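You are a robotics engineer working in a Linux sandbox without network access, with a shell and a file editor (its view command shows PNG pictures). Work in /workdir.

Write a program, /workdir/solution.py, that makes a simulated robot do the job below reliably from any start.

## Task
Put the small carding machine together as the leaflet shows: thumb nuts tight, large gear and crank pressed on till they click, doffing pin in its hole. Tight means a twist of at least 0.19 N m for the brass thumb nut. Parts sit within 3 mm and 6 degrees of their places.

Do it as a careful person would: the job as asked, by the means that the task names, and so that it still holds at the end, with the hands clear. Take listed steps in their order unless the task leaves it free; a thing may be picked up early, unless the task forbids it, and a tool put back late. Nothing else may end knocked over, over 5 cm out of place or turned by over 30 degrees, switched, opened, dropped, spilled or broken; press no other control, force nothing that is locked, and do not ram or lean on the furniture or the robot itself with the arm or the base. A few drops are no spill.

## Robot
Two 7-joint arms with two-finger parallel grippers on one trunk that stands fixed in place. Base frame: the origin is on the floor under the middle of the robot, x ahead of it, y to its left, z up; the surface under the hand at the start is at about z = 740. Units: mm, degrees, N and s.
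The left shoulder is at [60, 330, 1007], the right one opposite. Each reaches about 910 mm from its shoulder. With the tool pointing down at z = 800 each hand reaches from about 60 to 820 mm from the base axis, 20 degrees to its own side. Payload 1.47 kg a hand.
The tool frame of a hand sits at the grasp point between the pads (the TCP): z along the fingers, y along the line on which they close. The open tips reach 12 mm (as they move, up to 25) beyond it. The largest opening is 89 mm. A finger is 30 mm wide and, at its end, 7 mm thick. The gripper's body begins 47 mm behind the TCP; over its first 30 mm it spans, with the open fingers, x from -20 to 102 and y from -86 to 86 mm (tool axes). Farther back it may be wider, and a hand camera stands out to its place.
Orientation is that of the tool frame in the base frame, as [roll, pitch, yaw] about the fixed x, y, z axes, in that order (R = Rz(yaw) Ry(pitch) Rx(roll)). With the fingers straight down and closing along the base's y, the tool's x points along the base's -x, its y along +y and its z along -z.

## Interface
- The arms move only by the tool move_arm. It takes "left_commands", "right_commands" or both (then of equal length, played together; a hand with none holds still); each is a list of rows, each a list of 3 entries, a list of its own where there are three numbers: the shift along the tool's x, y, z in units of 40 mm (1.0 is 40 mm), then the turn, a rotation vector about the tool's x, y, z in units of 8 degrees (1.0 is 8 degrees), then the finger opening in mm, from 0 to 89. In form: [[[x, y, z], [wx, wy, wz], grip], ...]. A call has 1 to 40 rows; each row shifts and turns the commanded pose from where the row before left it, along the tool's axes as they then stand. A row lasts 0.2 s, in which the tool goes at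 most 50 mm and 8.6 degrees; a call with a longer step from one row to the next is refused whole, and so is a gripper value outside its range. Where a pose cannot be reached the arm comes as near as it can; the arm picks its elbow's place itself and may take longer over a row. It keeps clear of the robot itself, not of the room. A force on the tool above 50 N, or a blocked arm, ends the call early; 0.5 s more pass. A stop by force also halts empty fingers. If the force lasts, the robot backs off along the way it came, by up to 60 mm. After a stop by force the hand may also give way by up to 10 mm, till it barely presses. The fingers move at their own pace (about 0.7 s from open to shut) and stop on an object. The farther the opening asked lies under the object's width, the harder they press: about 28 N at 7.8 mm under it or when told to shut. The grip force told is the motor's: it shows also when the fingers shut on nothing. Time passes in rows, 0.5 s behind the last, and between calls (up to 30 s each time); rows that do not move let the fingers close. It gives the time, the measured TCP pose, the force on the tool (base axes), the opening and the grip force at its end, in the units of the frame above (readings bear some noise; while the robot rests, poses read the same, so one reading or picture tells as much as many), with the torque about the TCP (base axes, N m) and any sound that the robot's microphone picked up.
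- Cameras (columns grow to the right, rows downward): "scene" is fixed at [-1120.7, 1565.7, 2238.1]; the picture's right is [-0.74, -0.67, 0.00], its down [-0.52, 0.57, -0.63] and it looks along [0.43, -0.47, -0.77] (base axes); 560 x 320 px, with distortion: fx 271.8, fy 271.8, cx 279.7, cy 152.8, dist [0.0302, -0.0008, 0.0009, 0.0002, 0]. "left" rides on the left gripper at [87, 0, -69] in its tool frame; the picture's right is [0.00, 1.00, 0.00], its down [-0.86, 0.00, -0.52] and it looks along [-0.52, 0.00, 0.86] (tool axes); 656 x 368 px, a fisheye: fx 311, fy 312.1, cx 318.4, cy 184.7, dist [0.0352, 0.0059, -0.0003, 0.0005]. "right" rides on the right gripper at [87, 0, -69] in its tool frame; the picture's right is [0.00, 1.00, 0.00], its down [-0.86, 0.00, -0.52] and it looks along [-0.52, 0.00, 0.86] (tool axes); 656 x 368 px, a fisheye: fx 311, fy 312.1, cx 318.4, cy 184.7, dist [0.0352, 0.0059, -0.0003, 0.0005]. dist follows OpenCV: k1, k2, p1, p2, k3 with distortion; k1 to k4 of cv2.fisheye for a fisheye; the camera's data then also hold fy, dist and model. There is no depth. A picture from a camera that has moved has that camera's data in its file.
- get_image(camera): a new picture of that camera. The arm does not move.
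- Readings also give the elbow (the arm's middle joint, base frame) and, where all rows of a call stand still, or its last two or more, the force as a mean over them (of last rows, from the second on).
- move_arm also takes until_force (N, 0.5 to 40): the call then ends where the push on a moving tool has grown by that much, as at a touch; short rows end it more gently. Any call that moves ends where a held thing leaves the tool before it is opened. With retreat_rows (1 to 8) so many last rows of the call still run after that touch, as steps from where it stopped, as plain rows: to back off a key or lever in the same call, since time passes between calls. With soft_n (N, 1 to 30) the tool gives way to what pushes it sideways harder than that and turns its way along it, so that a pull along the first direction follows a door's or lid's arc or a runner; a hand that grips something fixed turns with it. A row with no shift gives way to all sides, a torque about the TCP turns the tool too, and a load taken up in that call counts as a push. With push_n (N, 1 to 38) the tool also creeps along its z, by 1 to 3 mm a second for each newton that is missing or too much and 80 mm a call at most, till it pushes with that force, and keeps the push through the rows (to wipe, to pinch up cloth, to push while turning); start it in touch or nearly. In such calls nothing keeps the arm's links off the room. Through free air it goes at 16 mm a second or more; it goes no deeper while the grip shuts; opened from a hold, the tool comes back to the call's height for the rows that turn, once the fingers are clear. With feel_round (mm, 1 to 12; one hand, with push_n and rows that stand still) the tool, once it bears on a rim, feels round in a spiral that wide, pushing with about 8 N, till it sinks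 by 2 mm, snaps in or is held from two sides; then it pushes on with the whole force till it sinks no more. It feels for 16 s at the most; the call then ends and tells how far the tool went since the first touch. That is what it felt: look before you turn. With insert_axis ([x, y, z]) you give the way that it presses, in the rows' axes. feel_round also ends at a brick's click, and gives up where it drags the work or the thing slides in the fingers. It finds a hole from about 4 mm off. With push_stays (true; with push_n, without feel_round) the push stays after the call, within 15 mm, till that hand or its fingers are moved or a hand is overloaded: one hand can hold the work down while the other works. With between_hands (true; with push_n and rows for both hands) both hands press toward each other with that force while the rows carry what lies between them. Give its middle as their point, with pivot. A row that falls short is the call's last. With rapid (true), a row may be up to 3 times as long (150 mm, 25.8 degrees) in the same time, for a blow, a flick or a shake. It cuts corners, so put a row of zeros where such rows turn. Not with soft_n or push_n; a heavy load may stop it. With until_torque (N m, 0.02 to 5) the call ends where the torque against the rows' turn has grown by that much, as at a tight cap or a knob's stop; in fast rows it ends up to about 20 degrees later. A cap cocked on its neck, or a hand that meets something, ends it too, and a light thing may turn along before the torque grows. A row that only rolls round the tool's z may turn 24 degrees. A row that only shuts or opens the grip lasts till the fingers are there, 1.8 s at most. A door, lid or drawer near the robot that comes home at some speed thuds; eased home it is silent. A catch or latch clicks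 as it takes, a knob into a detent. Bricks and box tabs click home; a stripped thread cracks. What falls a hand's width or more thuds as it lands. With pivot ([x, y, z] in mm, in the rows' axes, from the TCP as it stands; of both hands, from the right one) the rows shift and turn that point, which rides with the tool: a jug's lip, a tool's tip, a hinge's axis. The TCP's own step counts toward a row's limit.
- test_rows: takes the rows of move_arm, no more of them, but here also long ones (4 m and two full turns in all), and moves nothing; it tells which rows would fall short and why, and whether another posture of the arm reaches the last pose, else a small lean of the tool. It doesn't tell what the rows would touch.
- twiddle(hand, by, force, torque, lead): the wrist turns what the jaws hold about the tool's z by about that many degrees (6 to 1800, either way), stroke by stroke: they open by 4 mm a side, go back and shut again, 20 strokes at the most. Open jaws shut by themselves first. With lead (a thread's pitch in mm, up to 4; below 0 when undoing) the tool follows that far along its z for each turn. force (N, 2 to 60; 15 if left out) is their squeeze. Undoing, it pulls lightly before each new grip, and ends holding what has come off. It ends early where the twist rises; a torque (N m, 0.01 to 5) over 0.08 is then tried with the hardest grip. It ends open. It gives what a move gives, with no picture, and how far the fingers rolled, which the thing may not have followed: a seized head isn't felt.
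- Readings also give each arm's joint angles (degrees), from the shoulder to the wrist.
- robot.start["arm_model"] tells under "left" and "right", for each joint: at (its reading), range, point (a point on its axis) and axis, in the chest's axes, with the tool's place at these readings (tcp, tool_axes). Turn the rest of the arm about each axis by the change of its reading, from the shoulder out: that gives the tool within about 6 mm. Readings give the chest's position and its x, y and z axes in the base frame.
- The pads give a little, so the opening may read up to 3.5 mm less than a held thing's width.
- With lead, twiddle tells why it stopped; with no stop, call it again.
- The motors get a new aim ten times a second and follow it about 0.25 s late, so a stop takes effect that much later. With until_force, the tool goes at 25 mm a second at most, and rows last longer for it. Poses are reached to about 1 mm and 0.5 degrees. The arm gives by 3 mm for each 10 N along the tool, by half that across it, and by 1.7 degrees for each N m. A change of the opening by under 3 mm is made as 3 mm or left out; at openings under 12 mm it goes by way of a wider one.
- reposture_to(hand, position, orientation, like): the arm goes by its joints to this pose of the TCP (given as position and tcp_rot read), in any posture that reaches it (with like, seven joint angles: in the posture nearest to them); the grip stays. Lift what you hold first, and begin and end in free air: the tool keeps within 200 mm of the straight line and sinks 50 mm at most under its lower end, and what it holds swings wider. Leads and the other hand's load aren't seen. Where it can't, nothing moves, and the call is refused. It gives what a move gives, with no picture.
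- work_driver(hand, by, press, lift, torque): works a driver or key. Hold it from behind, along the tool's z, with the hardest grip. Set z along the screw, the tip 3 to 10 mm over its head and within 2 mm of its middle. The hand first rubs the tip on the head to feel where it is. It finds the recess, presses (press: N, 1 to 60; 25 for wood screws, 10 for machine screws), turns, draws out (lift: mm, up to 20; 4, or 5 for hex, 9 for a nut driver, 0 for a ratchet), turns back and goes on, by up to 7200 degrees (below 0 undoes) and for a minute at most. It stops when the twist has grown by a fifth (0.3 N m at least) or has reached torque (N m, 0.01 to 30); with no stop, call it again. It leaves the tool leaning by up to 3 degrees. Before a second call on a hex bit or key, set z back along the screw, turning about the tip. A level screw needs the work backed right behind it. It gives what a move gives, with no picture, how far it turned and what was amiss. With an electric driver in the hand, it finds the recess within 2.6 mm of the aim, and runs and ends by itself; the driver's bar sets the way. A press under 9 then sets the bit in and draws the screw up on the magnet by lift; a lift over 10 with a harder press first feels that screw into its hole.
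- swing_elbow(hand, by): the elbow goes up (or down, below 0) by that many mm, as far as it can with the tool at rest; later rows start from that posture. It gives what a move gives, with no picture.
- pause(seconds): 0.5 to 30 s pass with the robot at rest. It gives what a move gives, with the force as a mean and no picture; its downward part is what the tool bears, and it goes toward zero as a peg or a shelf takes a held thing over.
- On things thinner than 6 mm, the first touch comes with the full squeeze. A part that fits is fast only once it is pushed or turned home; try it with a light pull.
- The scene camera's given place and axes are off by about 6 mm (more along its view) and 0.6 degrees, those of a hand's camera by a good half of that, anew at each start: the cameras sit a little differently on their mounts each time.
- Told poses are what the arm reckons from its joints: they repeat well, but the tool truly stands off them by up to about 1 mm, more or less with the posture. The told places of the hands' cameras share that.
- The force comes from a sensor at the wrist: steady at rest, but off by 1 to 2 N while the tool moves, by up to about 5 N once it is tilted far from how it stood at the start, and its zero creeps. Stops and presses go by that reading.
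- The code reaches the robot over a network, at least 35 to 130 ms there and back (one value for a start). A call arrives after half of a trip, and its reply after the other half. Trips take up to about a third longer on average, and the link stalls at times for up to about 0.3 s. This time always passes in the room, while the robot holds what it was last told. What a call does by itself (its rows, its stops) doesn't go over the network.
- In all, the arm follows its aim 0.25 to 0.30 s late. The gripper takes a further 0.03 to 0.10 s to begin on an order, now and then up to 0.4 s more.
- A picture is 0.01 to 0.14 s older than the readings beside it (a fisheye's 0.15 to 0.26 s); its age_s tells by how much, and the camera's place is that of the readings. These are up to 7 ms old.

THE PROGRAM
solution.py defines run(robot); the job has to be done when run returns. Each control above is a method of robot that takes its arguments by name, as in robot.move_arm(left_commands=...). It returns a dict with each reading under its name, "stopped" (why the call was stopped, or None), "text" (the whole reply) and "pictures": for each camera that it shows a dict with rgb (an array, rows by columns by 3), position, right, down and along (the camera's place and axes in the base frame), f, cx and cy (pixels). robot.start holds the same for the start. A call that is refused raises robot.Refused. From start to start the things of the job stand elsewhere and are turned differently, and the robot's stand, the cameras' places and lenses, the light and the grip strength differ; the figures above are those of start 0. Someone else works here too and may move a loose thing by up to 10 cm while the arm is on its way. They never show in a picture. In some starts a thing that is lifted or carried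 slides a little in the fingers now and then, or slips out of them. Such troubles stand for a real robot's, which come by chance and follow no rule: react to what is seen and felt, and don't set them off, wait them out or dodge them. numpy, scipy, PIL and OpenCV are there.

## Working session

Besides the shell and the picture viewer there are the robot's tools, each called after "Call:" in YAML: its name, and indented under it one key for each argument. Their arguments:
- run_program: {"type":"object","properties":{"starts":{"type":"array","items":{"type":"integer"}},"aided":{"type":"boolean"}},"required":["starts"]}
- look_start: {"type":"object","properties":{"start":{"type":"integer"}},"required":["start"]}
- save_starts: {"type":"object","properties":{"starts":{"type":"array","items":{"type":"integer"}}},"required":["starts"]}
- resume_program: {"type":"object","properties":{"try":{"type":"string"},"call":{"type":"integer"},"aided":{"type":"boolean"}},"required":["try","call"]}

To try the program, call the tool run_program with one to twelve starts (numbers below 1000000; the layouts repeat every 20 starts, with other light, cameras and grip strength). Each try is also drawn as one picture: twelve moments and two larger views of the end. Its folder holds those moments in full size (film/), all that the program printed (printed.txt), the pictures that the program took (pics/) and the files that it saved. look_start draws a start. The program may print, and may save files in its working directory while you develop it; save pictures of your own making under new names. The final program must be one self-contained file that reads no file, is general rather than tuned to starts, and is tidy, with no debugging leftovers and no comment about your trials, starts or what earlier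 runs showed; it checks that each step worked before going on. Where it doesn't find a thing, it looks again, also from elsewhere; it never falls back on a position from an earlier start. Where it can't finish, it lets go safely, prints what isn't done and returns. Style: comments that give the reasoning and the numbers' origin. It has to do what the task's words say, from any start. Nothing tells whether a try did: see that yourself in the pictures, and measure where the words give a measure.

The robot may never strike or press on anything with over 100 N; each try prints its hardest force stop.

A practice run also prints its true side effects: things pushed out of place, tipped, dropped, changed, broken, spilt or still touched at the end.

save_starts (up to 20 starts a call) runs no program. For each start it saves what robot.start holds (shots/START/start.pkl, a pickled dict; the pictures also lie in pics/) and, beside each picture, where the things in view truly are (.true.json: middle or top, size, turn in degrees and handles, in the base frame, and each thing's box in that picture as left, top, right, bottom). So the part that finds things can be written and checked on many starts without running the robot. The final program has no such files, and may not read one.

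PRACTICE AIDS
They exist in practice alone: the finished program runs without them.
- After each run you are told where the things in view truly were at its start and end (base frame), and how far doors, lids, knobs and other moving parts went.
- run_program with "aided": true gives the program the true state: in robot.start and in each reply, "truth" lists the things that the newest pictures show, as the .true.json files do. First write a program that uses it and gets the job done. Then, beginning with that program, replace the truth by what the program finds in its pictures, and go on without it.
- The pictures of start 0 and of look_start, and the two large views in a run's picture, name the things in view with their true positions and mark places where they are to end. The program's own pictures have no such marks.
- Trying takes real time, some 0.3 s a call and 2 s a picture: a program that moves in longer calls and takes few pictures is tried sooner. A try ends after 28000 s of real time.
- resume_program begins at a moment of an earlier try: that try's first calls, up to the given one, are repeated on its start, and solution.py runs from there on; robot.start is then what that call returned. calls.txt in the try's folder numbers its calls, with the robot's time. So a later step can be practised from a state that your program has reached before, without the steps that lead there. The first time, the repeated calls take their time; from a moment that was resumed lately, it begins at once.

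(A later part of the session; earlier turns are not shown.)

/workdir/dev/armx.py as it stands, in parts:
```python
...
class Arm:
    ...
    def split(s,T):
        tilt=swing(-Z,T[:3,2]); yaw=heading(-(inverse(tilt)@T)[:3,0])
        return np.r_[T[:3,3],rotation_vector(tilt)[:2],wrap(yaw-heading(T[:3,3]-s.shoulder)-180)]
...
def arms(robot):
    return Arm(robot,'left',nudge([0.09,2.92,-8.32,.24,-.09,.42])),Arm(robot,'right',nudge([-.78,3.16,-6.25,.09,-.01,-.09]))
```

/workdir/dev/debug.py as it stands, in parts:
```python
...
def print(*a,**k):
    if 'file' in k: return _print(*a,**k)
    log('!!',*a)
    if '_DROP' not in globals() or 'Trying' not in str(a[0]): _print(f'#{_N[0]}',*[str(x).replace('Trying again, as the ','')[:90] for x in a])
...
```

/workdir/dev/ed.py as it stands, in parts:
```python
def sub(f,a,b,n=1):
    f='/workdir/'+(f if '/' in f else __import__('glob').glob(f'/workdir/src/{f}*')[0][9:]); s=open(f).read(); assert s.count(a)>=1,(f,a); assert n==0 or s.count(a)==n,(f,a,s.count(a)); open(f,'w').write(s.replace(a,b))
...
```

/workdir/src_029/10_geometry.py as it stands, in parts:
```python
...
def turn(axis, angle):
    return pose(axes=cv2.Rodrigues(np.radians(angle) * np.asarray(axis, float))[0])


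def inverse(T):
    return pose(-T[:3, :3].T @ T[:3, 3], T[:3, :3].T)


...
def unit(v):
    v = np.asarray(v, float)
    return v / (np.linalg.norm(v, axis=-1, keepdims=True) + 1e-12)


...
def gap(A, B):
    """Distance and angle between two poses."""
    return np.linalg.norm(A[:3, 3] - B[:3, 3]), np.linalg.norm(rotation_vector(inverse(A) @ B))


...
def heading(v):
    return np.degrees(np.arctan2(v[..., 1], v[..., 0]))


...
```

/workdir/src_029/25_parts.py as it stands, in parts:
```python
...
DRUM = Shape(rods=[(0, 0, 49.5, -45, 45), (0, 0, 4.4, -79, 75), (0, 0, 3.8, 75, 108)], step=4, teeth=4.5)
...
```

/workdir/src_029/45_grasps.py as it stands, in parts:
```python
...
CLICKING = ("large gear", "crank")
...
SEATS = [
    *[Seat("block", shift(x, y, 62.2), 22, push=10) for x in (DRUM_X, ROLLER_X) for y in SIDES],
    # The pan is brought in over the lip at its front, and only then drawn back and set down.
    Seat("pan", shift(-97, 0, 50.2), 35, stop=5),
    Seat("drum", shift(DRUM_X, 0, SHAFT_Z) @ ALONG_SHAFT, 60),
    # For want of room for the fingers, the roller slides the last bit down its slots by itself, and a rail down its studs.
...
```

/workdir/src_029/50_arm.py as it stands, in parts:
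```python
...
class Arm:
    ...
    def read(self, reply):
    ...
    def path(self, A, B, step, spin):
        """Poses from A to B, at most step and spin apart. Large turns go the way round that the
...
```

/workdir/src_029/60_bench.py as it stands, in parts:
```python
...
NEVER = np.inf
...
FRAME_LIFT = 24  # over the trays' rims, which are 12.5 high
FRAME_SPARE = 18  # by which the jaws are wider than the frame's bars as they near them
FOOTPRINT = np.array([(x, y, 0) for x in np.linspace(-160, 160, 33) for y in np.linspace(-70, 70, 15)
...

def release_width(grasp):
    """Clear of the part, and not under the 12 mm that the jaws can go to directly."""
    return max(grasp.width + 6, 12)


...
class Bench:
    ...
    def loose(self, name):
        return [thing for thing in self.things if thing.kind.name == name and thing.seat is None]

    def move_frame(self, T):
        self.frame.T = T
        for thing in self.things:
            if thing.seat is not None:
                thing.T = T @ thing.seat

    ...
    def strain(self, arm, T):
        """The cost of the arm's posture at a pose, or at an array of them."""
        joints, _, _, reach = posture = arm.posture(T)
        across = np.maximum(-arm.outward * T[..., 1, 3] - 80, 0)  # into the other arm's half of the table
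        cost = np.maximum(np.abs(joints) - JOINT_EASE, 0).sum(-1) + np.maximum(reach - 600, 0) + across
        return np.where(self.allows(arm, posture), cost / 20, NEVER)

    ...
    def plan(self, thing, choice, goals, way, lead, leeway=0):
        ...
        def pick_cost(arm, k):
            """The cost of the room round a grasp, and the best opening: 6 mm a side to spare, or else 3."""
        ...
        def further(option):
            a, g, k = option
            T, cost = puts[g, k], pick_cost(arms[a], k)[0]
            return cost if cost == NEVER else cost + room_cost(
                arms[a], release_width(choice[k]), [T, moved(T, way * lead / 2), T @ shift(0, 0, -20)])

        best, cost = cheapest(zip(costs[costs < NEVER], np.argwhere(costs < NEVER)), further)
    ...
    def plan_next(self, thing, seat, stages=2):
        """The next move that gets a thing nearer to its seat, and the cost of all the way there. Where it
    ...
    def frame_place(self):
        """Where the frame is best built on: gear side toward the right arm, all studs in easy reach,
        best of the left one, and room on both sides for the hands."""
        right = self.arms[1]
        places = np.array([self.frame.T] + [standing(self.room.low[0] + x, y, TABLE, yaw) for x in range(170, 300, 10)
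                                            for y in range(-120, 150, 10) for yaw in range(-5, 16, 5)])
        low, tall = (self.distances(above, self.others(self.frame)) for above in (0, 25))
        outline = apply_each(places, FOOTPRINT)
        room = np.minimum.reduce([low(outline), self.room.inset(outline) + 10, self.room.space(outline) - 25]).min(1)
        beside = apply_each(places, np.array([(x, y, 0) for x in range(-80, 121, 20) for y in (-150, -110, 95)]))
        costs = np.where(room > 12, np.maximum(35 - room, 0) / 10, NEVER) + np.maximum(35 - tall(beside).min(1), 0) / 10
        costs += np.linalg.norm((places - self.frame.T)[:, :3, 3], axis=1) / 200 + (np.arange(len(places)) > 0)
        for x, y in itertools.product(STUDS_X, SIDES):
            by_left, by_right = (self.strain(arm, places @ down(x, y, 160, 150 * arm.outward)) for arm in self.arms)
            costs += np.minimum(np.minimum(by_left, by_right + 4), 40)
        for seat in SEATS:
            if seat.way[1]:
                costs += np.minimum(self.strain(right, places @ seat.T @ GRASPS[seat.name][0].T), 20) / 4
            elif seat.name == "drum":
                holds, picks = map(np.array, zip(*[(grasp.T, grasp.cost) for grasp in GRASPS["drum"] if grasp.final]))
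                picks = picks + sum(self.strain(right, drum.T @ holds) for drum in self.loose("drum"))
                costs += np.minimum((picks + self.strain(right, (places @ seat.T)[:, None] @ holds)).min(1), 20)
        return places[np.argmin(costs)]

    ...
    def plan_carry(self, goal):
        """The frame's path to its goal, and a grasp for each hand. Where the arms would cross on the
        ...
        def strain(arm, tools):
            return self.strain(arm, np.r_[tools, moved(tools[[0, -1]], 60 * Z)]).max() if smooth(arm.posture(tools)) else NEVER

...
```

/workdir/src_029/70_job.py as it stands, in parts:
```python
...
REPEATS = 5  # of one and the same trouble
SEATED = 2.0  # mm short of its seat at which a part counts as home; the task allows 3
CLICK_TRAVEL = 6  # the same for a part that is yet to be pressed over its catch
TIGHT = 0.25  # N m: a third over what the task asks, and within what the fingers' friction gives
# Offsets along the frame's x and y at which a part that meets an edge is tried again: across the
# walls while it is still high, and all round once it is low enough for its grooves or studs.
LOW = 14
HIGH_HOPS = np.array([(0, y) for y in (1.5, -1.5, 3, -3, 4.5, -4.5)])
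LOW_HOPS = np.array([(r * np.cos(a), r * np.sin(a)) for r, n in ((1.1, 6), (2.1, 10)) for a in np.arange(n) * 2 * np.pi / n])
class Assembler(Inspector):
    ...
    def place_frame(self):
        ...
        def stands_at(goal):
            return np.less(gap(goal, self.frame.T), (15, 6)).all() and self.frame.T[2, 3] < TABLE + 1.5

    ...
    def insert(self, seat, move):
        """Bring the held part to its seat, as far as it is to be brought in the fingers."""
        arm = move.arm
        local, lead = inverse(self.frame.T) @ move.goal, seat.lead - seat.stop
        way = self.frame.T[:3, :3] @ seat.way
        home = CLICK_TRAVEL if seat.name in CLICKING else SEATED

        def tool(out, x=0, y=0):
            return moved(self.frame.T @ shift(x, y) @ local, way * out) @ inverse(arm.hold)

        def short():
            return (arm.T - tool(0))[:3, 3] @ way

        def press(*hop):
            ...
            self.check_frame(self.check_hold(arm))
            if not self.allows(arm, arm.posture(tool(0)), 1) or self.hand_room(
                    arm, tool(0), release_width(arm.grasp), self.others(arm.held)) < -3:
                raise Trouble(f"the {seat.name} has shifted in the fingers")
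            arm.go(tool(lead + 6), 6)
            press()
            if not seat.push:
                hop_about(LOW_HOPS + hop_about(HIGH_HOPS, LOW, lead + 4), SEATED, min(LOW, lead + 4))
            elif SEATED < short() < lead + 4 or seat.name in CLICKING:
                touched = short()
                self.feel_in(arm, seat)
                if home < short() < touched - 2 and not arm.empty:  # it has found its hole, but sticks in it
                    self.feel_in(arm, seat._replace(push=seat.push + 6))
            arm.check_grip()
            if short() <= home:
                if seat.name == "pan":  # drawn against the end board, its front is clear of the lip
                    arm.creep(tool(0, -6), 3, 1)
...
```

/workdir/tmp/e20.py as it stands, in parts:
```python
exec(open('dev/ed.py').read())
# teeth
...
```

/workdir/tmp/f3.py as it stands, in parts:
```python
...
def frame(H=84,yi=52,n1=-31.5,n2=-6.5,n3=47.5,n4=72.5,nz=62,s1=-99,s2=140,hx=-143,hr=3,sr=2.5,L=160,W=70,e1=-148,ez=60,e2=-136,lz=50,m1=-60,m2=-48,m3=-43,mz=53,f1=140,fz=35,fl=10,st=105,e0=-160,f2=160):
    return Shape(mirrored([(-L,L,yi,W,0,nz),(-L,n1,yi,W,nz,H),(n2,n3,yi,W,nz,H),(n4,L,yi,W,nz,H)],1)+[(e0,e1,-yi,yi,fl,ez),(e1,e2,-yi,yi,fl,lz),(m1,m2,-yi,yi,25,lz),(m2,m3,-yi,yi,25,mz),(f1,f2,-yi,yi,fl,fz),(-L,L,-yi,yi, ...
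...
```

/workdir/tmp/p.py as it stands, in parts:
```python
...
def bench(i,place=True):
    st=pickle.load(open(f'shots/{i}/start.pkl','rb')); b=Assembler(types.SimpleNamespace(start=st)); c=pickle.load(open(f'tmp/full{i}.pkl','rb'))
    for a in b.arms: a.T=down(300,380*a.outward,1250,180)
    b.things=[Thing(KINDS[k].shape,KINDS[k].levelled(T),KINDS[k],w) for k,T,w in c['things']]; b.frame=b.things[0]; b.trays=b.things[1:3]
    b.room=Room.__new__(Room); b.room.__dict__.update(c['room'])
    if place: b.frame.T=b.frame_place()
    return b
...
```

```bash
cd /workdir; cat > tmp/e21.py <<'EOF'
exec(open('dev/ed.py').read())
sub('70','''SEATED = 2.0  # mm short of its seat at which a part counts as home; the task allows 3
CLICK_TRAVEL = 6  # the same for a part that is yet to be pressed over its catch
''','''SEATED = 2.0  # mm short of its seat at which a part counts as home; the task allows 3
# The same for a nut, which is only 2 mm higher on its stud's tip, and for parts that are yet to be pressed over a catch.
HOME = {"nut": 1.2, **dict.fromkeys(CLICKING, 6)}
''')
sub('70','home = CLICK_TRAVEL if seat.name in CLICKING else SEATED','home = HOME.get(seat.name, SEATED)')
sub('70','elif SEATED < short() < lead + 4 or seat.name in CLICKING:','elif home < short() < lead + 4 or seat.name in CLICKING:')
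sub('70','for y in (1.5, -1.5, 3, -3, 4.5, -4.5)]','for y in (0.5, -0.5, 1.5, -1.5, 2.7, -2.7, 4, -4)]')
sub('70','np.less(gap(goal, self.frame.T), (15, 6)).all()','np.less(gap(goal, self.frame.T), (12, FRAME_PLAY)).all()')
sub('60','''FRAME_SPARE = 18''','''FRAME_PLAY = 2.5  # degrees by which it may end up off the turn that was planned
FRAME_SPARE = 18''')
sub('60','''                costs += np.minimum((picks + self.strain(right, (places @ seat.T)[:, None] @ holds)).min(1), 20)
''','''                for play in -FRAME_PLAY, FRAME_PLAY:
                    puts = (places @ turn(Z, play) @ seat.T)[:, None] @ holds
                    costs += np.minimum((picks + self.strain(right, puts)).min(1), 30) / 2
''')
sub('60','''def release_width(grasp):''','''def twist_cost(arm, grasp, A, B):
    """The cost of carrying the drum from A to B. The pads' friction holds two thirds of its moment about
    the closing line, so the hand should neither pass through upright nor turn more than it must."""
    lever = unit(inverse(grasp.T)[:3, 3])
    share = max(abs(np.cross(lever, T[2, :3])[1]) for T in arm.path(A, B, 200, 15))
    return 60 * max(share - 0.66, 0) + gap(A, B)[1] / 45


def release_width(grasp):''')
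sub('60','''            T, cost = puts[g, k], pick_cost(arms[a], k)[0]
''','''            T, cost = puts[g, k], pick_cost(arms[a], k)[0]
            if thing.shape is DRUM and cost < NEVER:
                cost += twist_cost(arms[a], choice[k], picks[k], T)
''')
EOF
python3 tmp/e21.py; cat > tmp/d2.py <<'EOF'
import sys; A=sys.argv[1:]; sys.argv=sys.argv[:1]
exec(open('tmp/p.py').read().split("if __name__")[0])
np.set_printoptions(precision=0,suppress=True,linewidth=200)
for i in map(int,A):
    b=bench(i,False); G=b.frame_place(); out=[f'{b.frame.T[:2,3]} {heading(b.frame.T[:3,0]):.0f}>{G[:2,3]} {heading(G[:3,0]):.0f}']
    if not np.less(gap(G,b.frame.T),(12,2.5)).all():
        try: p,_=b.plan_carry(G); out.append(f'carry {gap(p[-1],G)[0]:.0f}')
        except Trouble: out.append('NOCARRY')
    b.frame.T=G
    for seat in SEATS[:5]:
        t=b.loose(seat.name)[0]; t.seat=seat.T
    t=b.loose('drum')[0]
    for dy in (-2.5,0,2.5):
        b.move_frame(G@turn(Z,dy)); t0=time.time(); m,c=b.plan_next(t,SEATS[5]); out.append(f'{c:.1f} {m.grasp.final} {time.time()-t0:.0f}s')
    print(i,*out,flush=True)
EOF
time dev/par.sh tmp/d2.py; cat src/30_pictures.py
```

```text
0 [530. -68.] -17>[490.  60.] 0 carry 24 10.3 True 3s 10.6 True 4s 10.9 True 5s
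1 [516. 101.] 49>[530. 140.] -5 carry 24 9.3 True 5s 9.5 True 3s 9.8 True 3s
2 [553.   4.] -34>[520.  80.] -5 carry 24 9.4 True 4s 9.7 True 4s 10.0 True 4s
3 [434.   3.] -162>[445.  60.] 5 carry 24 10.6 True 4s 10.9 True 3s 11.1 True 3s
4 [ 534. -183.] 7>[520. -60.] -5 carry 25 11.3 True 6s 11.6 True 7s 11.8 True 6s
5 [528.  85.] -89>[525. 130.] -5 carry 25 9.0 True 3s 9.2 True 4s 9.5 True 3s
6 [495. -62.] -179>[470.  20.] 5 carry 25 11.3 True 4s 11.6 True 4s 11.9 True 4s
7 [482.  31.] -27>[480.  50.] 0 carry 24 10.2 True 5s 10.5 True 4s 10.8 True 6s
8 [463.  38.] -88>[460.  40.] 5 carry 24 10.7 True 3s 11.0 True 2s 11.3 True 3s
9 [ 603. -133.] -24>[550. -10.] -5 carry 24 10.8 True 7s 11.1 True 6s 11.4 True 5s
10 [507.  -6.] -170>[495.  70.] 0 carry 71 10.2 True 4s 10.5 True 4s 10.8 True 6s
11 [484.  39.] -45>[485.  60.] 0 carry 24 10.1 True 2s 10.4 True 2s 10.7 True 2s
12 [576. -98.] 18>[560. -50.] 15 carry 24 13.7 True 4s 12.3 True 5s 12.3 True 5s
13 [543.  14.] 1>[510.  10.] 0 carry 25 10.9 True 7s 11.2 True 5s 11.5 True 7s
14 [495. -57.] -19>[485.  60.] 0 carry 24 10.3 True 4s 10.6 True 8s 10.9 True 8s
15 [477. -10.] -178>[485.  60.] 0 carry 24 10.2 True 2s 10.5 True 2s 10.8 True 2s
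16 [ 589. -103.] -120>[550. -10.] -5 carry 24 10.9 True 4s 11.2 True 4s 11.5 True 4s
17 [514.  83.] 10>[510. 100.] -5 carry 24 9.4 True 1s 9.7 True 1s 10.0 True 1s
18 [ 504. -118.] 140>[480. -20.] 0 carry 24 11.5 True 7s 11.8 True 6s 12.1 True 5s
19 [462. 131.] -161>[455. 130.] 5 carry 38 10.3 True 2s 10.5 True 2s 10.8 True 4s
# ----------------------------------------------------------------------------
# Pictures, and fitting shapes to the edges in them.
# ----------------------------------------------------------------------------

CLEAR_EDGE = 12.0  # colour change per pixel from which an edge counts in full; grain makes about 3
WIDE_REACH = 30  # pixels: some 20 mm from the usual viewing distance
TABLE_TINT = np.array([-0.07, -0.09, 0.0])  # the table's log(R/G), log(B/G) against those of grey


def tints(rgb):
    """log(R/G), log(B/G) and log(G); the offset keeps grain in dark pixels from counting."""
    red, green, blue = np.moveaxis(np.log(rgb + 8), -1, 0)
    return np.stack([red - green, blue - green, green], -1)


def table_tint(pictures):
    """The tint of the greenest quarter of what the pictures show between the arms."""
    grid = plan_grid((350, -500), (750, 500), 6, TABLE).reshape(-1, 3)
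    seen = np.concatenate([tints(p.sample(p.project(grid[p.shows(grid)])[None])[0]) for p in pictures])
    seen = seen[seen[:, 2] > np.median(seen[:, 2]) - 0.5]
    greenness = -3 * seen[:, 0] - seen[:, 1]
    return np.median(seen[greenness > np.percentile(greenness, 75)], 0)


def plan_grid(low, high, cell, z):
    x, y = np.meshgrid(np.arange(low[0], high[0], cell), np.arange(low[1], high[1], cell), indexing="ij")
    return np.stack([x, y, z + 0 * x], -1)


class Picture:
    def __init__(self, data, tool, width, mount, tint):
        """tool, width: the hand's pose and opening; mount: the camera in the tool frame; tint: the
        table's, as this camera shows it. The camera's told place is not used, as it can be 2 mm off
        the told tool's, and the hand goes by that one."""
        self.rgb = cv2.GaussianBlur(data["rgb"].astype(np.float32), (0, 0), 0.6)
        self.tool = tool
        self.focal = np.array([data["f"], data["fy"]])
        self.centre = np.array([data["cx"], data["cy"]])
        self.dist = data["dist"]
        self.blinds = [Thing(hand_shape(round(width), whole=False), tool)]  # the hand, and then what it carries
        self.tint, self.painted = tint, {}
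        self.remount(mount)

    def remount(self, mount):
        self.camera = self.tool @ mount
        self.eye = self.camera[:3, 3]

    def _stretch(self, angle):
        k, t = self.dist, angle ** 2
        return 1 + t * (k[0] + t * (k[1] + t * (k[2] + t * k[3])))

    def project(self, points, camera=None):
        camera = self.camera if camera is None else camera
        p = (np.asarray(points, float) - camera[:3, 3]) @ camera[:3, :3]
        r = np.hypot(p[..., 0], p[..., 1]) + 1e-9
        angle = np.minimum(np.arctan2(r, p[..., 2]), 1.6)
        return self.centre + self.focal * p[..., :2] * (angle * self._stretch(angle) / r)[..., None]

    def ray(self, pixels):
        p = (np.asarray(pixels, float) - self.centre) / self.focal
        angle = r = np.linalg.norm(p, axis=-1, keepdims=True) + 1e-9
        for _ in range(6):
            angle = r / self._stretch(angle)
        return np.concatenate([p / r * np.sin(angle), np.cos(angle)], -1) @ self.camera[:3, :3].T

    def at_height(self, pixels, z):
        ray = self.ray(pixels)
        return self.eye + ray * (z - self.eye[2]) / np.minimum(ray[..., 2:], -1e-3)

    def inside(self, pixels, margin=4):
        """Within the picture, and short of the lens's dark corners."""
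        size = np.array(self.rgb.shape[1::-1])
        return (((pixels > margin) & (pixels < size - 1 - margin)).all(-1)
                & (np.linalg.norm((pixels - self.centre) / self.focal, axis=-1) < 1.05))

    def sample(self, pixels, image=None):
        pixels = pixels.astype(np.float32)
        return cv2.remap(self.rgb if image is None else image, pixels[..., 0], pixels[..., 1],
                         cv2.INTER_LINEAR, borderMode=cv2.BORDER_REPLICATE)

    def looks_like(self, paint):
        """For each pixel, how well it goes with this paint, from 0 to 1. Where red is
        overexposed, the surface may be redder than it shows."""
        if paint not in self.painted:
            red, blue, lightness = np.moveaxis(tints(self.rgb) - (self.tint - TABLE_TINT).astype(np.float32), -1, 0)
            red = red + np.float32([0, 0.3, 0.6])[:, None, None] * (self.rgb[..., 0] > 245)
            values = np.degrees(np.arctan2(-blue, red)), np.hypot(red, blue), lightness
            fades = 6, 0.25 * max(paint.saturation[0], 0.1), 0.12
            beyond = [(value - np.clip(value, *span)) / fade for value, span, fade in zip(values, paint, fades)]
            self.painted[paint] = np.exp(-sum(b ** 2 for b in beyond)).max(0)
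        return self.painted[paint]

    def shows(self, points, others=()):
        """Which points are in view: hidden neither by the hand nor by the other things."""
        seen = self.inside(self.project(points))
        rays = unit(points - self.eye)
        for thing in [*self.blinds, *others]:
            way = thing.middle - self.eye
            doubt = seen & (way @ way - (rays @ way) ** 2 < thing.shape.radius ** 2)
            if doubt.any():
                back, grow = inverse(thing.T), 1.0 if thing in self.blinds else -0.15
                seen[doubt] = ~thing.shape.hides(apply(back, points[doubt]), apply(back, self.eye), grow)
        return seen

    def shows_of(self, grid, others=()):
        """The same for a plan grid; every third point each way tells enough."""
        coarse = grid[1::3, 1::3]
        seen = self.shows(coarse.reshape(-1, 3), others).reshape(coarse.shape[:2])
        return cv2.resize(np.float32(seen), grid.shape[1::-1])

    def outline(self, shape, T, others=()):
        """The shape's edge points in view: their rows in shape.outline, places in the shape's frame,
        pixels, and unit normals in the picture."""
        edges = shape.outline(apply(inverse(T), self.eye))
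        rows = np.flatnonzero(self.shows(apply(T, edges[:, :3]), [Thing(shape, T), *others]))
        points = edges[rows, :3]
        pixels = self.project(apply(T, points))
        along = unit(self.project(apply(T, points + 0.1 * edges[rows, 3:])) - pixels)
        return rows, points, pixels, along[:, ::-1] * (1, -1)

    def shows_enough(self, thing, others):
        """Whether enough of a thing's edges are in view to tell if it is there."""
        return len(self.outline(thing.shape, thing.T, others)[0]) > 40

    def peaks(self, pixels, normals, reach):
        """Along each normal, in half pixels from -reach to reach: how steep an edge peaks there
        (else 0), and its exact offset."""
        offsets = np.arange(-reach - 1, reach + 1.01, 0.5)
        across = pixels[:, None] + normals[:, None] * offsets[:, None]
        along = (normals[:, ::-1] * (1, -1))[:, None]
        profile = sum(self.sample(across + along * k) for k in (-1, 0, 1)) / 3
        slope = np.linalg.norm(profile[:, 2:] - profile[:, :-2], axis=2)
        before, here, after = slope[:, :-2], slope[:, 1:-1], slope[:, 2:]
        peak = (here >= before) & (here > after)
        return here * peak, offsets[2:-2] + 0.25 * peak * (before - after) / np.minimum(before - 2 * here + after, -1e-6)

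    def find_edges(self, pixels, normals, reach):
        """The offset along each normal of the likeliest edge within reach, and its steepness."""
        steepness, offsets = self.peaks(pixels, normals, reach)
        best = np.arange(len(pixels)), np.argmax(np.sqrt(steepness) * np.exp(-(offsets / reach) ** 2), 1)
        return offsets[best], steepness[best]

    def match(self, pixels, normals, reach):
        """Offsets to the edges, and weights that play down faint and far ones."""
        offsets, steepness = self.find_edges(pixels, normals, reach)
        return offsets, np.minimum(steepness / CLEAR_EDGE, 1) ** 2 / (1 + (3 * offsets / reach) ** 2)


def best_change(peaks, J, slack, x):
    """Search widely for the change of x that puts most edge points on peaks; J tells how each
    point moves with it. Keeps the best guesses and scatters round them, ever more narrowly."""
    random = np.random.default_rng(0)
    pick = random.permutation(len(J))[:500]
    peaks, J = np.minimum(peaks[pick] / CLEAR_EDGE, 1).astype(np.float32) ** 2, J[pick]
    guesses = np.vstack([0 * x, 1.3 * slack * random.normal(size=(2500, len(x))) - x])
    for blur in (2.5, 2.0, 1.5, 1.2, 1.0, 0.8):
        worth = np.zeros_like(peaks)
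        for k in range(-int(4 * blur), int(4 * blur) + 1):
            worth = np.maximum(worth, np.roll(peaks, k, 1) * np.exp(-(k / 2 / blur) ** 2))
        worth[:, [0, -1]] = 0
        column = np.clip(2 * J @ guesses.T + peaks.shape[1] / 2, 0, peaks.shape[1] - 1).astype(int)
        score = np.take_along_axis(worth, column, 1).sum(0) - (((x + guesses) / slack) ** 2).sum(1)
        best = guesses[np.argsort(-score)[:40]]
        scatter = np.linalg.cholesky(np.linalg.inv(J.T @ J / len(J) * (2.5 / blur) ** 2 + np.diag((3 / slack) ** 2)))
        guesses = np.vstack([best, best.repeat(20, 0) + random.normal(size=(800, len(x))) @ scatter.T])
    return best[0]


def align(sightings, x, slack, searches):
    """Change the numbers x, which are expected within slack of zero, till the shapes' edges lie on
    those in the pictures. A sighting is a picture, a shape, its pose as a function of x, and the
    things that may hide it. Gives x and the spread that is left in it."""
    slack = spread = np.maximum(slack, 1e-3)
    for reach in [WIDE_REACH] * searches + [2.5, 2, 1.5]:
        J, found = [], []
        for picture, shape, place, others in sightings:
            T = place(x)
            _, points, pixels, normals = picture.outline(shape, T, others)
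            if len(points):
                varied = np.array([apply(place(x + dx), points) for dx in 1e-3 * np.eye(len(x))])
                J.append(((picture.project(varied) - pixels) * normals).sum(2).T / 1e-3)
                found.append(picture.peaks(pixels, normals, reach)[0] if reach == WIDE_REACH
                             else np.stack(picture.match(pixels, normals, reach), 1))
        if not J:
            break
        J, found = np.concatenate(J), np.concatenate(found)
        if reach == WIDE_REACH:
            x = x + best_change(found, J, slack, x)
        else:
            offsets, weights = found.T
            H = J.T @ (J * weights[:, None]) + np.diag(slack ** -2.0)
            x = x + np.linalg.solve(H, J.T @ (weights * offsets) - x / slack ** 2)
            spread = np.sqrt(np.diag(np.linalg.inv(H)))
    return x, spread


def fit(shape, expected, pictures, slack, pivot=None, others=(), searches=1):
    """The pose near the expected one at which the shape fits the pictures best. slack tells how far
    off it may be: three shifts and three turns in the pivot's frame (else at its middle, in base axes)."""
    pivot = pose(apply(expected, shape.middle)) if pivot is None else pivot
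    local = inverse(pivot) @ expected

    def place(x):
        return pivot @ nudge(x) @ local
    return place(align([(picture, shape, place, others) for picture in pictures], np.zeros(6), slack, searches)[0])


def calibrate(pictures, things, others, searches):
    """Find how a camera truly sits on its mount, from the open fingers and from things that stand flat
    and are seen from all sides. Moves the things and the pictures' cameras; gives the mount."""
    def place(x, k):
        return things[k].T @ standing(x[6 + 3 * k], x[7 + 3 * k], 0, x[8 + 3 * k])

    def seeming(picture, k, x):
        T = picture.tool if k is None else place(x, k)
        return picture.camera @ inverse(nudge(x)) @ inverse(picture.camera) @ T

    blend = copy.copy(pictures[0])  # in the pictures' mean, the fingers stand out from a blur
    blend.rgb, blend.blinds = np.mean([picture.rgb for picture in pictures], 0), []
    sightings = [(blend, FINGERS, functools.partial(seeming, blend, None), [])] + [
        (picture, thing.shape, functools.partial(seeming, picture, k), [other for other in others if other is not thing])
        for k, thing in enumerate(things) for picture in pictures]
    slack = np.r_[2, 2, 4, 0.4, 0.4, 0.4, np.tile((3, 3, 1.5), len(things))]
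    x, _ = align(sightings, 0 * slack, slack, searches)
    for k, thing in enumerate(things):
        thing.T = place(x, k)
    mount = inverse(blend.tool) @ blend.camera @ nudge(x)
    for picture in pictures:
        picture.remount(mount)
    return mount


def matches(shape, T, pictures, others=(), within=1):
    """For each of the shape's edge points in view, how well a picture bears it out within so many pixels."""
    found = [np.zeros(3)]
    for picture in pictures:
        _, _, pixels, normals = picture.outline(shape, T, others)
        if len(pixels):
            offsets, steepness = picture.find_edges(pixels, normals, 2 * within)
            found.append(np.minimum(steepness / CLEAR_EDGE, 1) * np.exp(-(offsets / within) ** 2))
    return np.concatenate(found)


def agreement(shape, T, pictures, others=(), within=1, least=0):
    """The share of those points that are borne out. If fewer than least are in view, the rest count against it."""
    found = matches(shape, T, pictures, others, within)
    return found.sum() / max(len(found), least)


def plan_view(pictures, paint, grid, others=()):
    """For each point of a grid, how well the pictures agree that there is this paint. What lies
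    higher or lower falls on other points in each picture, so the geometric mean thins it out;
    one added vote against does the same for points that few pictures show."""
    total, count = np.full(grid.shape[:2], np.log(0.1)), np.ones(grid.shape[:2])
    for picture in pictures:
        seen = picture.shows_of(grid, others)
        total += seen * np.log(0.1 + picture.sample(picture.project(grid), picture.looks_like(paint)))
        count += seen
    return np.exp(total / count) - 0.1
real	2m38.875s
user	5m4.786s
sys	0m4.247s
```

```bash
cd /workdir; cat src/35_search.py; head -20 src/10_geometry.py | head -5; ls src
```

```text
# ----------------------------------------------------------------------------
# Searching for things: their paint in a plan view gives guesses, their edges decide.
# ----------------------------------------------------------------------------

CHANCE = 0.3  # the share of edge points that a wrong pose finds borne out in a busy picture
FALL_FLOORS = (3, 28, 53, 85)  # heights at which what falls may stay: table or tray, bars, pan, walls


def bare_table(pictures, grid):
    """From 0 to 1, whether some picture shows the table's green at each point of the grid."""
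    return np.minimum(sum(p.shows_of(grid) * p.sample(p.project(grid), p.looks_like(GREEN)) for p in pictures), 1)


def stencil(shape, T, cell, blur):
    """Weights for a plan view, about the shape's middle: plus on its outline from above, minus on a
    band round it that starts beyond the view's blur."""
    half = int((shape.radius + 2 * blur + 6) / cell) + 1
    grid = plan_grid((-half * cell,) * 2, ((half + 0.5) * cell,) * 2, cell, -500) + apply(T, shape.middle)
    covered = shape.hides(apply(inverse(T), grid.reshape(-1, 3)), apply(inverse(T), 1e6 * Z)).reshape(grid.shape[:2])
    away = cv2.distanceTransform(np.uint8(~covered), cv2.DIST_L2, 3) * cell
    band = (away > blur) & (away < 2 * blur + 2 + cell)
    return np.float32(covered / covered.sum() - band / band.sum())


def guesses(kind, rest, pictures, low, high, others, floors):
    """Likely poses of a thing that lies in this way between the corners low and high, the best first."""
    cell = np.clip(kind.painted.radius / 25, 2, 5)
    weights = stencil(kind.painted, rest, cell, 3 if kind.paint else 12)
    heights = apply(rest, kind.painted.skin)[:, 2]
    around = (kind.period or 1) if abs(rest[2, 2]) > 0.99 else 360
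    found = []
    for floor in TABLE + np.array(floors):
        if kind.paint:  # upper faces are lit and show the paint best
            grid = plan_grid(low, high, cell, floor + 0.75 * heights.max() + 0.25 * heights.min())
            view = np.float32(plan_view(pictures, kind.paint, grid, others))
            for other in others:
                view[other.shape.distance(apply(inverse(other.T), grid.reshape(-1, 3))).reshape(view.shape) < 2] = 0
        else:
            grid = plan_grid(low, high, cell, floor)
            view = np.float32(1 - bare_table(pictures, grid))
        # Steps of yaw that move the thing's ends by 8 mm leave less than the edge fit can make up.
        for yaw in np.linspace(0, around, int(np.radians(around) * kind.shape.radius / 8) + 1, endpoint=False):
            spin = cv2.getRotationMatrix2D((len(weights) // 2,) * 2, yaw, 1)
            score = cv2.filter2D(view, -1, cv2.warpAffine(weights, spin, weights.shape), borderType=cv2.BORDER_REPLICATE)
            peaks = (score == cv2.dilate(score, np.ones((9, 9)))) & (score > max(0.02, 0.2 * score.max()))
            found += [(value, x, y, floor, yaw) for value, (x, y, _) in zip(score[peaks], grid[peaks])]
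    centred = moved(rest, -apply(rest, kind.painted.middle) * (1, 1, 0))
    return (standing(*guess[1:]) @ centred for guess in sorted(found, reverse=True))


def best_views(pictures, point, others, count):
    """The pictures that show a point from nearest."""
    seeing = [p for p in pictures if p.inside(p.project(point), 15) and p.shows(point[None], others)[0]]
    return sorted(seeing, key=lambda p: np.linalg.norm(p.eye - point))[:count]


def paint_share(kind, T, pictures, others=()):
    """How much of what the thing would show of its painted part has that paint."""
    found = [np.zeros(1)]
    for picture in pictures:
        points = apply(T, kind.painted.skin[::1 + len(kind.painted.skin) // 300])
        points = points[picture.shows(points, [Thing(kind.shape, T), *others])]
        if len(points):
            found.append(picture.sample(picture.project(points)[None], picture.looks_like(kind.paint))[0])
    return np.concatenate(found).mean()


def worth(kind, T, pictures, others, within=1):
    """How well the pictures bear out this pose, by its edges and its paint. A small part in full view
    shows about 100 edge points; a glimpse of a few may match by chance."""
    edges = agreement(kind.shape, T, pictures, others, within, least=min(45 * len(pictures), 100))
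    if kind.telling:
        edges = 0.7 * edges + 0.3 * agreement(kind.telling, T, pictures, [*others, Thing(kind.painted, T)], within)
    return edges * (0.5 + 0.5 * paint_share(kind, T, pictures, others)) if kind.paint else edges


def settle(kind, T, pictures, others):
    """Fit a thing from a rough guess: paint tells least along a thing's length, and a turn may
    move its ends by some 6 mm. Trays and the frame stand flat on the table."""
    size = kind.shape.high - kind.shape.low
    turns = np.minimum(np.degrees(12 / np.sqrt(size @ size - size ** 2)), 15)
    slack = np.r_[3 + 0.06 * size, turns] if kind.paint else np.r_[5, 5, 0, 0, 0, turns[2]]
    pivot = T @ pose(kind.shape.middle)
    found = fit(kind.shape, T, pictures, slack, pivot, others)
    # Views from one side leave the depth loose. A fit that has sunk into the table or a tray went astray.
    trays = [other for other in others if other.shape is TRAY]
    if min(apply(found, kind.shape.skin)[:, 2].min() - TABLE, clearance(kind.shape, found, trays, 0)) < -2:
        return max(found, fit(kind.shape, T, pictures, slack / 4, pivot, others),
                   key=lambda T: worth(kind, T, pictures, others) - 0.1 * (T is found))
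    return found


def fitted(kind, T, pictures, others):
    """A thing fitted from a guess. What one picture alone shows may be any other thing at another depth."""
    views = best_views(pictures, apply(T, kind.shape.middle), (), 4 if kind.paint else 6)
    T = settle(kind, T, views, others)
    return Thing(kind.shape, T, kind, worth(kind, T, views, others) * min(1, 0.3 + 0.35 * len(views)))


def candidates(kind, rest, pictures, low, high, others, floors):
    """Things fitted from the best guesses, as far as these differ."""
    tried = []
    for T in guesses(kind, rest, pictures, low, high, others, floors):
        if not any(np.less(kind.deviation(T, U), (10, np.degrees(13 / kind.shape.radius))).all() for U in tried):
            tried.append(T)
            yield fitted(kind, T, pictures, others)


def overlaps(thing, other):
    """Heights are what a fit tells least well, so a thing may seem to sink further into a tray."""
    return (clearance(thing.shape, thing.T, [other], 0) < (-5 if other.shape is TRAY else -3)
            or np.mean(other.shape.distance(apply(inverse(other.T) @ thing.T, thing.shape.skin[::5])) < 1) > 0.45)


def possible(thing, others):
    """Whether a thing can be where it seems: not in the air (chocks, which have no shapes here, hold
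    a part less than 9 mm up), a post or pin not upright without a hole, and in no other thing, but for
    loose ones so small that it would have pushed them aside."""
    holders = [other for other in others if other.shape in (RACK, RAIL)]
    if thing.shape in (POST, PIN) and abs(thing.T[2, 2]) > 0.98 and clearance(thing.shape, thing.T, holders) > 2:
        return False
    height = min(apply(thing.T, thing.shape.skin)[:, 2].min() - TABLE, clearance(thing.shape, thing.T, others))
    return height < 9 and not any(overlaps(thing, other) for other in others
                                  if other.seat is not None or other.shape.radius > 0.5 * thing.shape.radius)


def search(kind, count, pictures, low, high, others, known=()):
    """So many things of a kind, as far as there are any between the corners low and high: those
    that the pictures bear out best and that lie neither in each other nor in the others. The known
    ones compete too."""
    def preference(thing):
        # A plain underside matches the outline as well as the top does, so it has to win clearly.
        return thing.worth * (1.15 if angle_between(thing.T[2, :3], kind.rests[0][2, :3]) < 60 else 1)

    pool, found = list(known), list(known)
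    for rest in kind.rests:
        things = candidates(kind, rest, pictures, low, high, others, kind.floors)
        for tries, new in enumerate(itertools.islice(things, 28 + 4 * count)):
            if possible(new, others):
                pool.append(new)
            found = []
            for thing in sorted(pool, key=preference, reverse=True):
                if len(found) < count and all(np.linalg.norm((thing.middle - other.middle)[:2]) > 12
                                              and not overlaps(thing, other) for other in found):
                    found.append(thing)
            if tries > 2 + count and len(found) == count and all(thing.worth > kind.sure for thing in found):
                return found
    return found


def ransack(kind, pictures, low, high, others, known=()):
    """A list of the likeliest thing, if any, where it may lie in any way and on anything. Here the count
    of edge points that are borne out beyond chance decides, as a pose with few edges in view easily gets
    a good share. The guesses are rough, so the best fits are improved on."""
    @functools.cache
    def evidence(thing):
        views = best_views(pictures, thing.middle, (), 4)
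        return (matches(kind.shape, thing.T, views, others) - CHANCE).sum() * (0.5 + paint_share(kind, thing.T, views, others))

    pool = [thing for rest in kind.attitudes
            for thing in itertools.islice(candidates(kind, rest, pictures, low, high, others, FALL_FLOORS), 5)]
    for _ in range(3):
        pool += [fitted(kind, thing.T, pictures, others) for thing in sorted(pool, key=evidence)[-10:]]
    return sorted((thing for thing in [*known, *pool] if possible(thing, others)), key=evidence)[-1:]
import collections
import contextlib
import copy
import functools
import itertools
10_geometry.py
20_shapes.py
25_parts.py
27_kinds.py
30_pictures.py
35_search.py
40_room.py
45_grasps.py
50_arm.py
60_bench.py
65_looking.py
70_job.py
```

```bash
cd /workdir; ls; wc -l src/*
```

```text
dev
pics
runs
shots
solution.py
src
src_020
src_021
src_023
src_024
src_025
src_026
src_027
src_028
src_029
start0
tmp
   117 src/10_geometry.py
   189 src/20_shapes.py
    39 src/25_parts.py
    94 src/27_kinds.py
   259 src/30_pictures.py
   164 src/35_search.py
    38 src/40_room.py
   140 src/45_grasps.py
   197 src/50_arm.py
   439 src/60_bench.py
   181 src/65_looking.py
   419 src/70_job.py
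  2276 total
```

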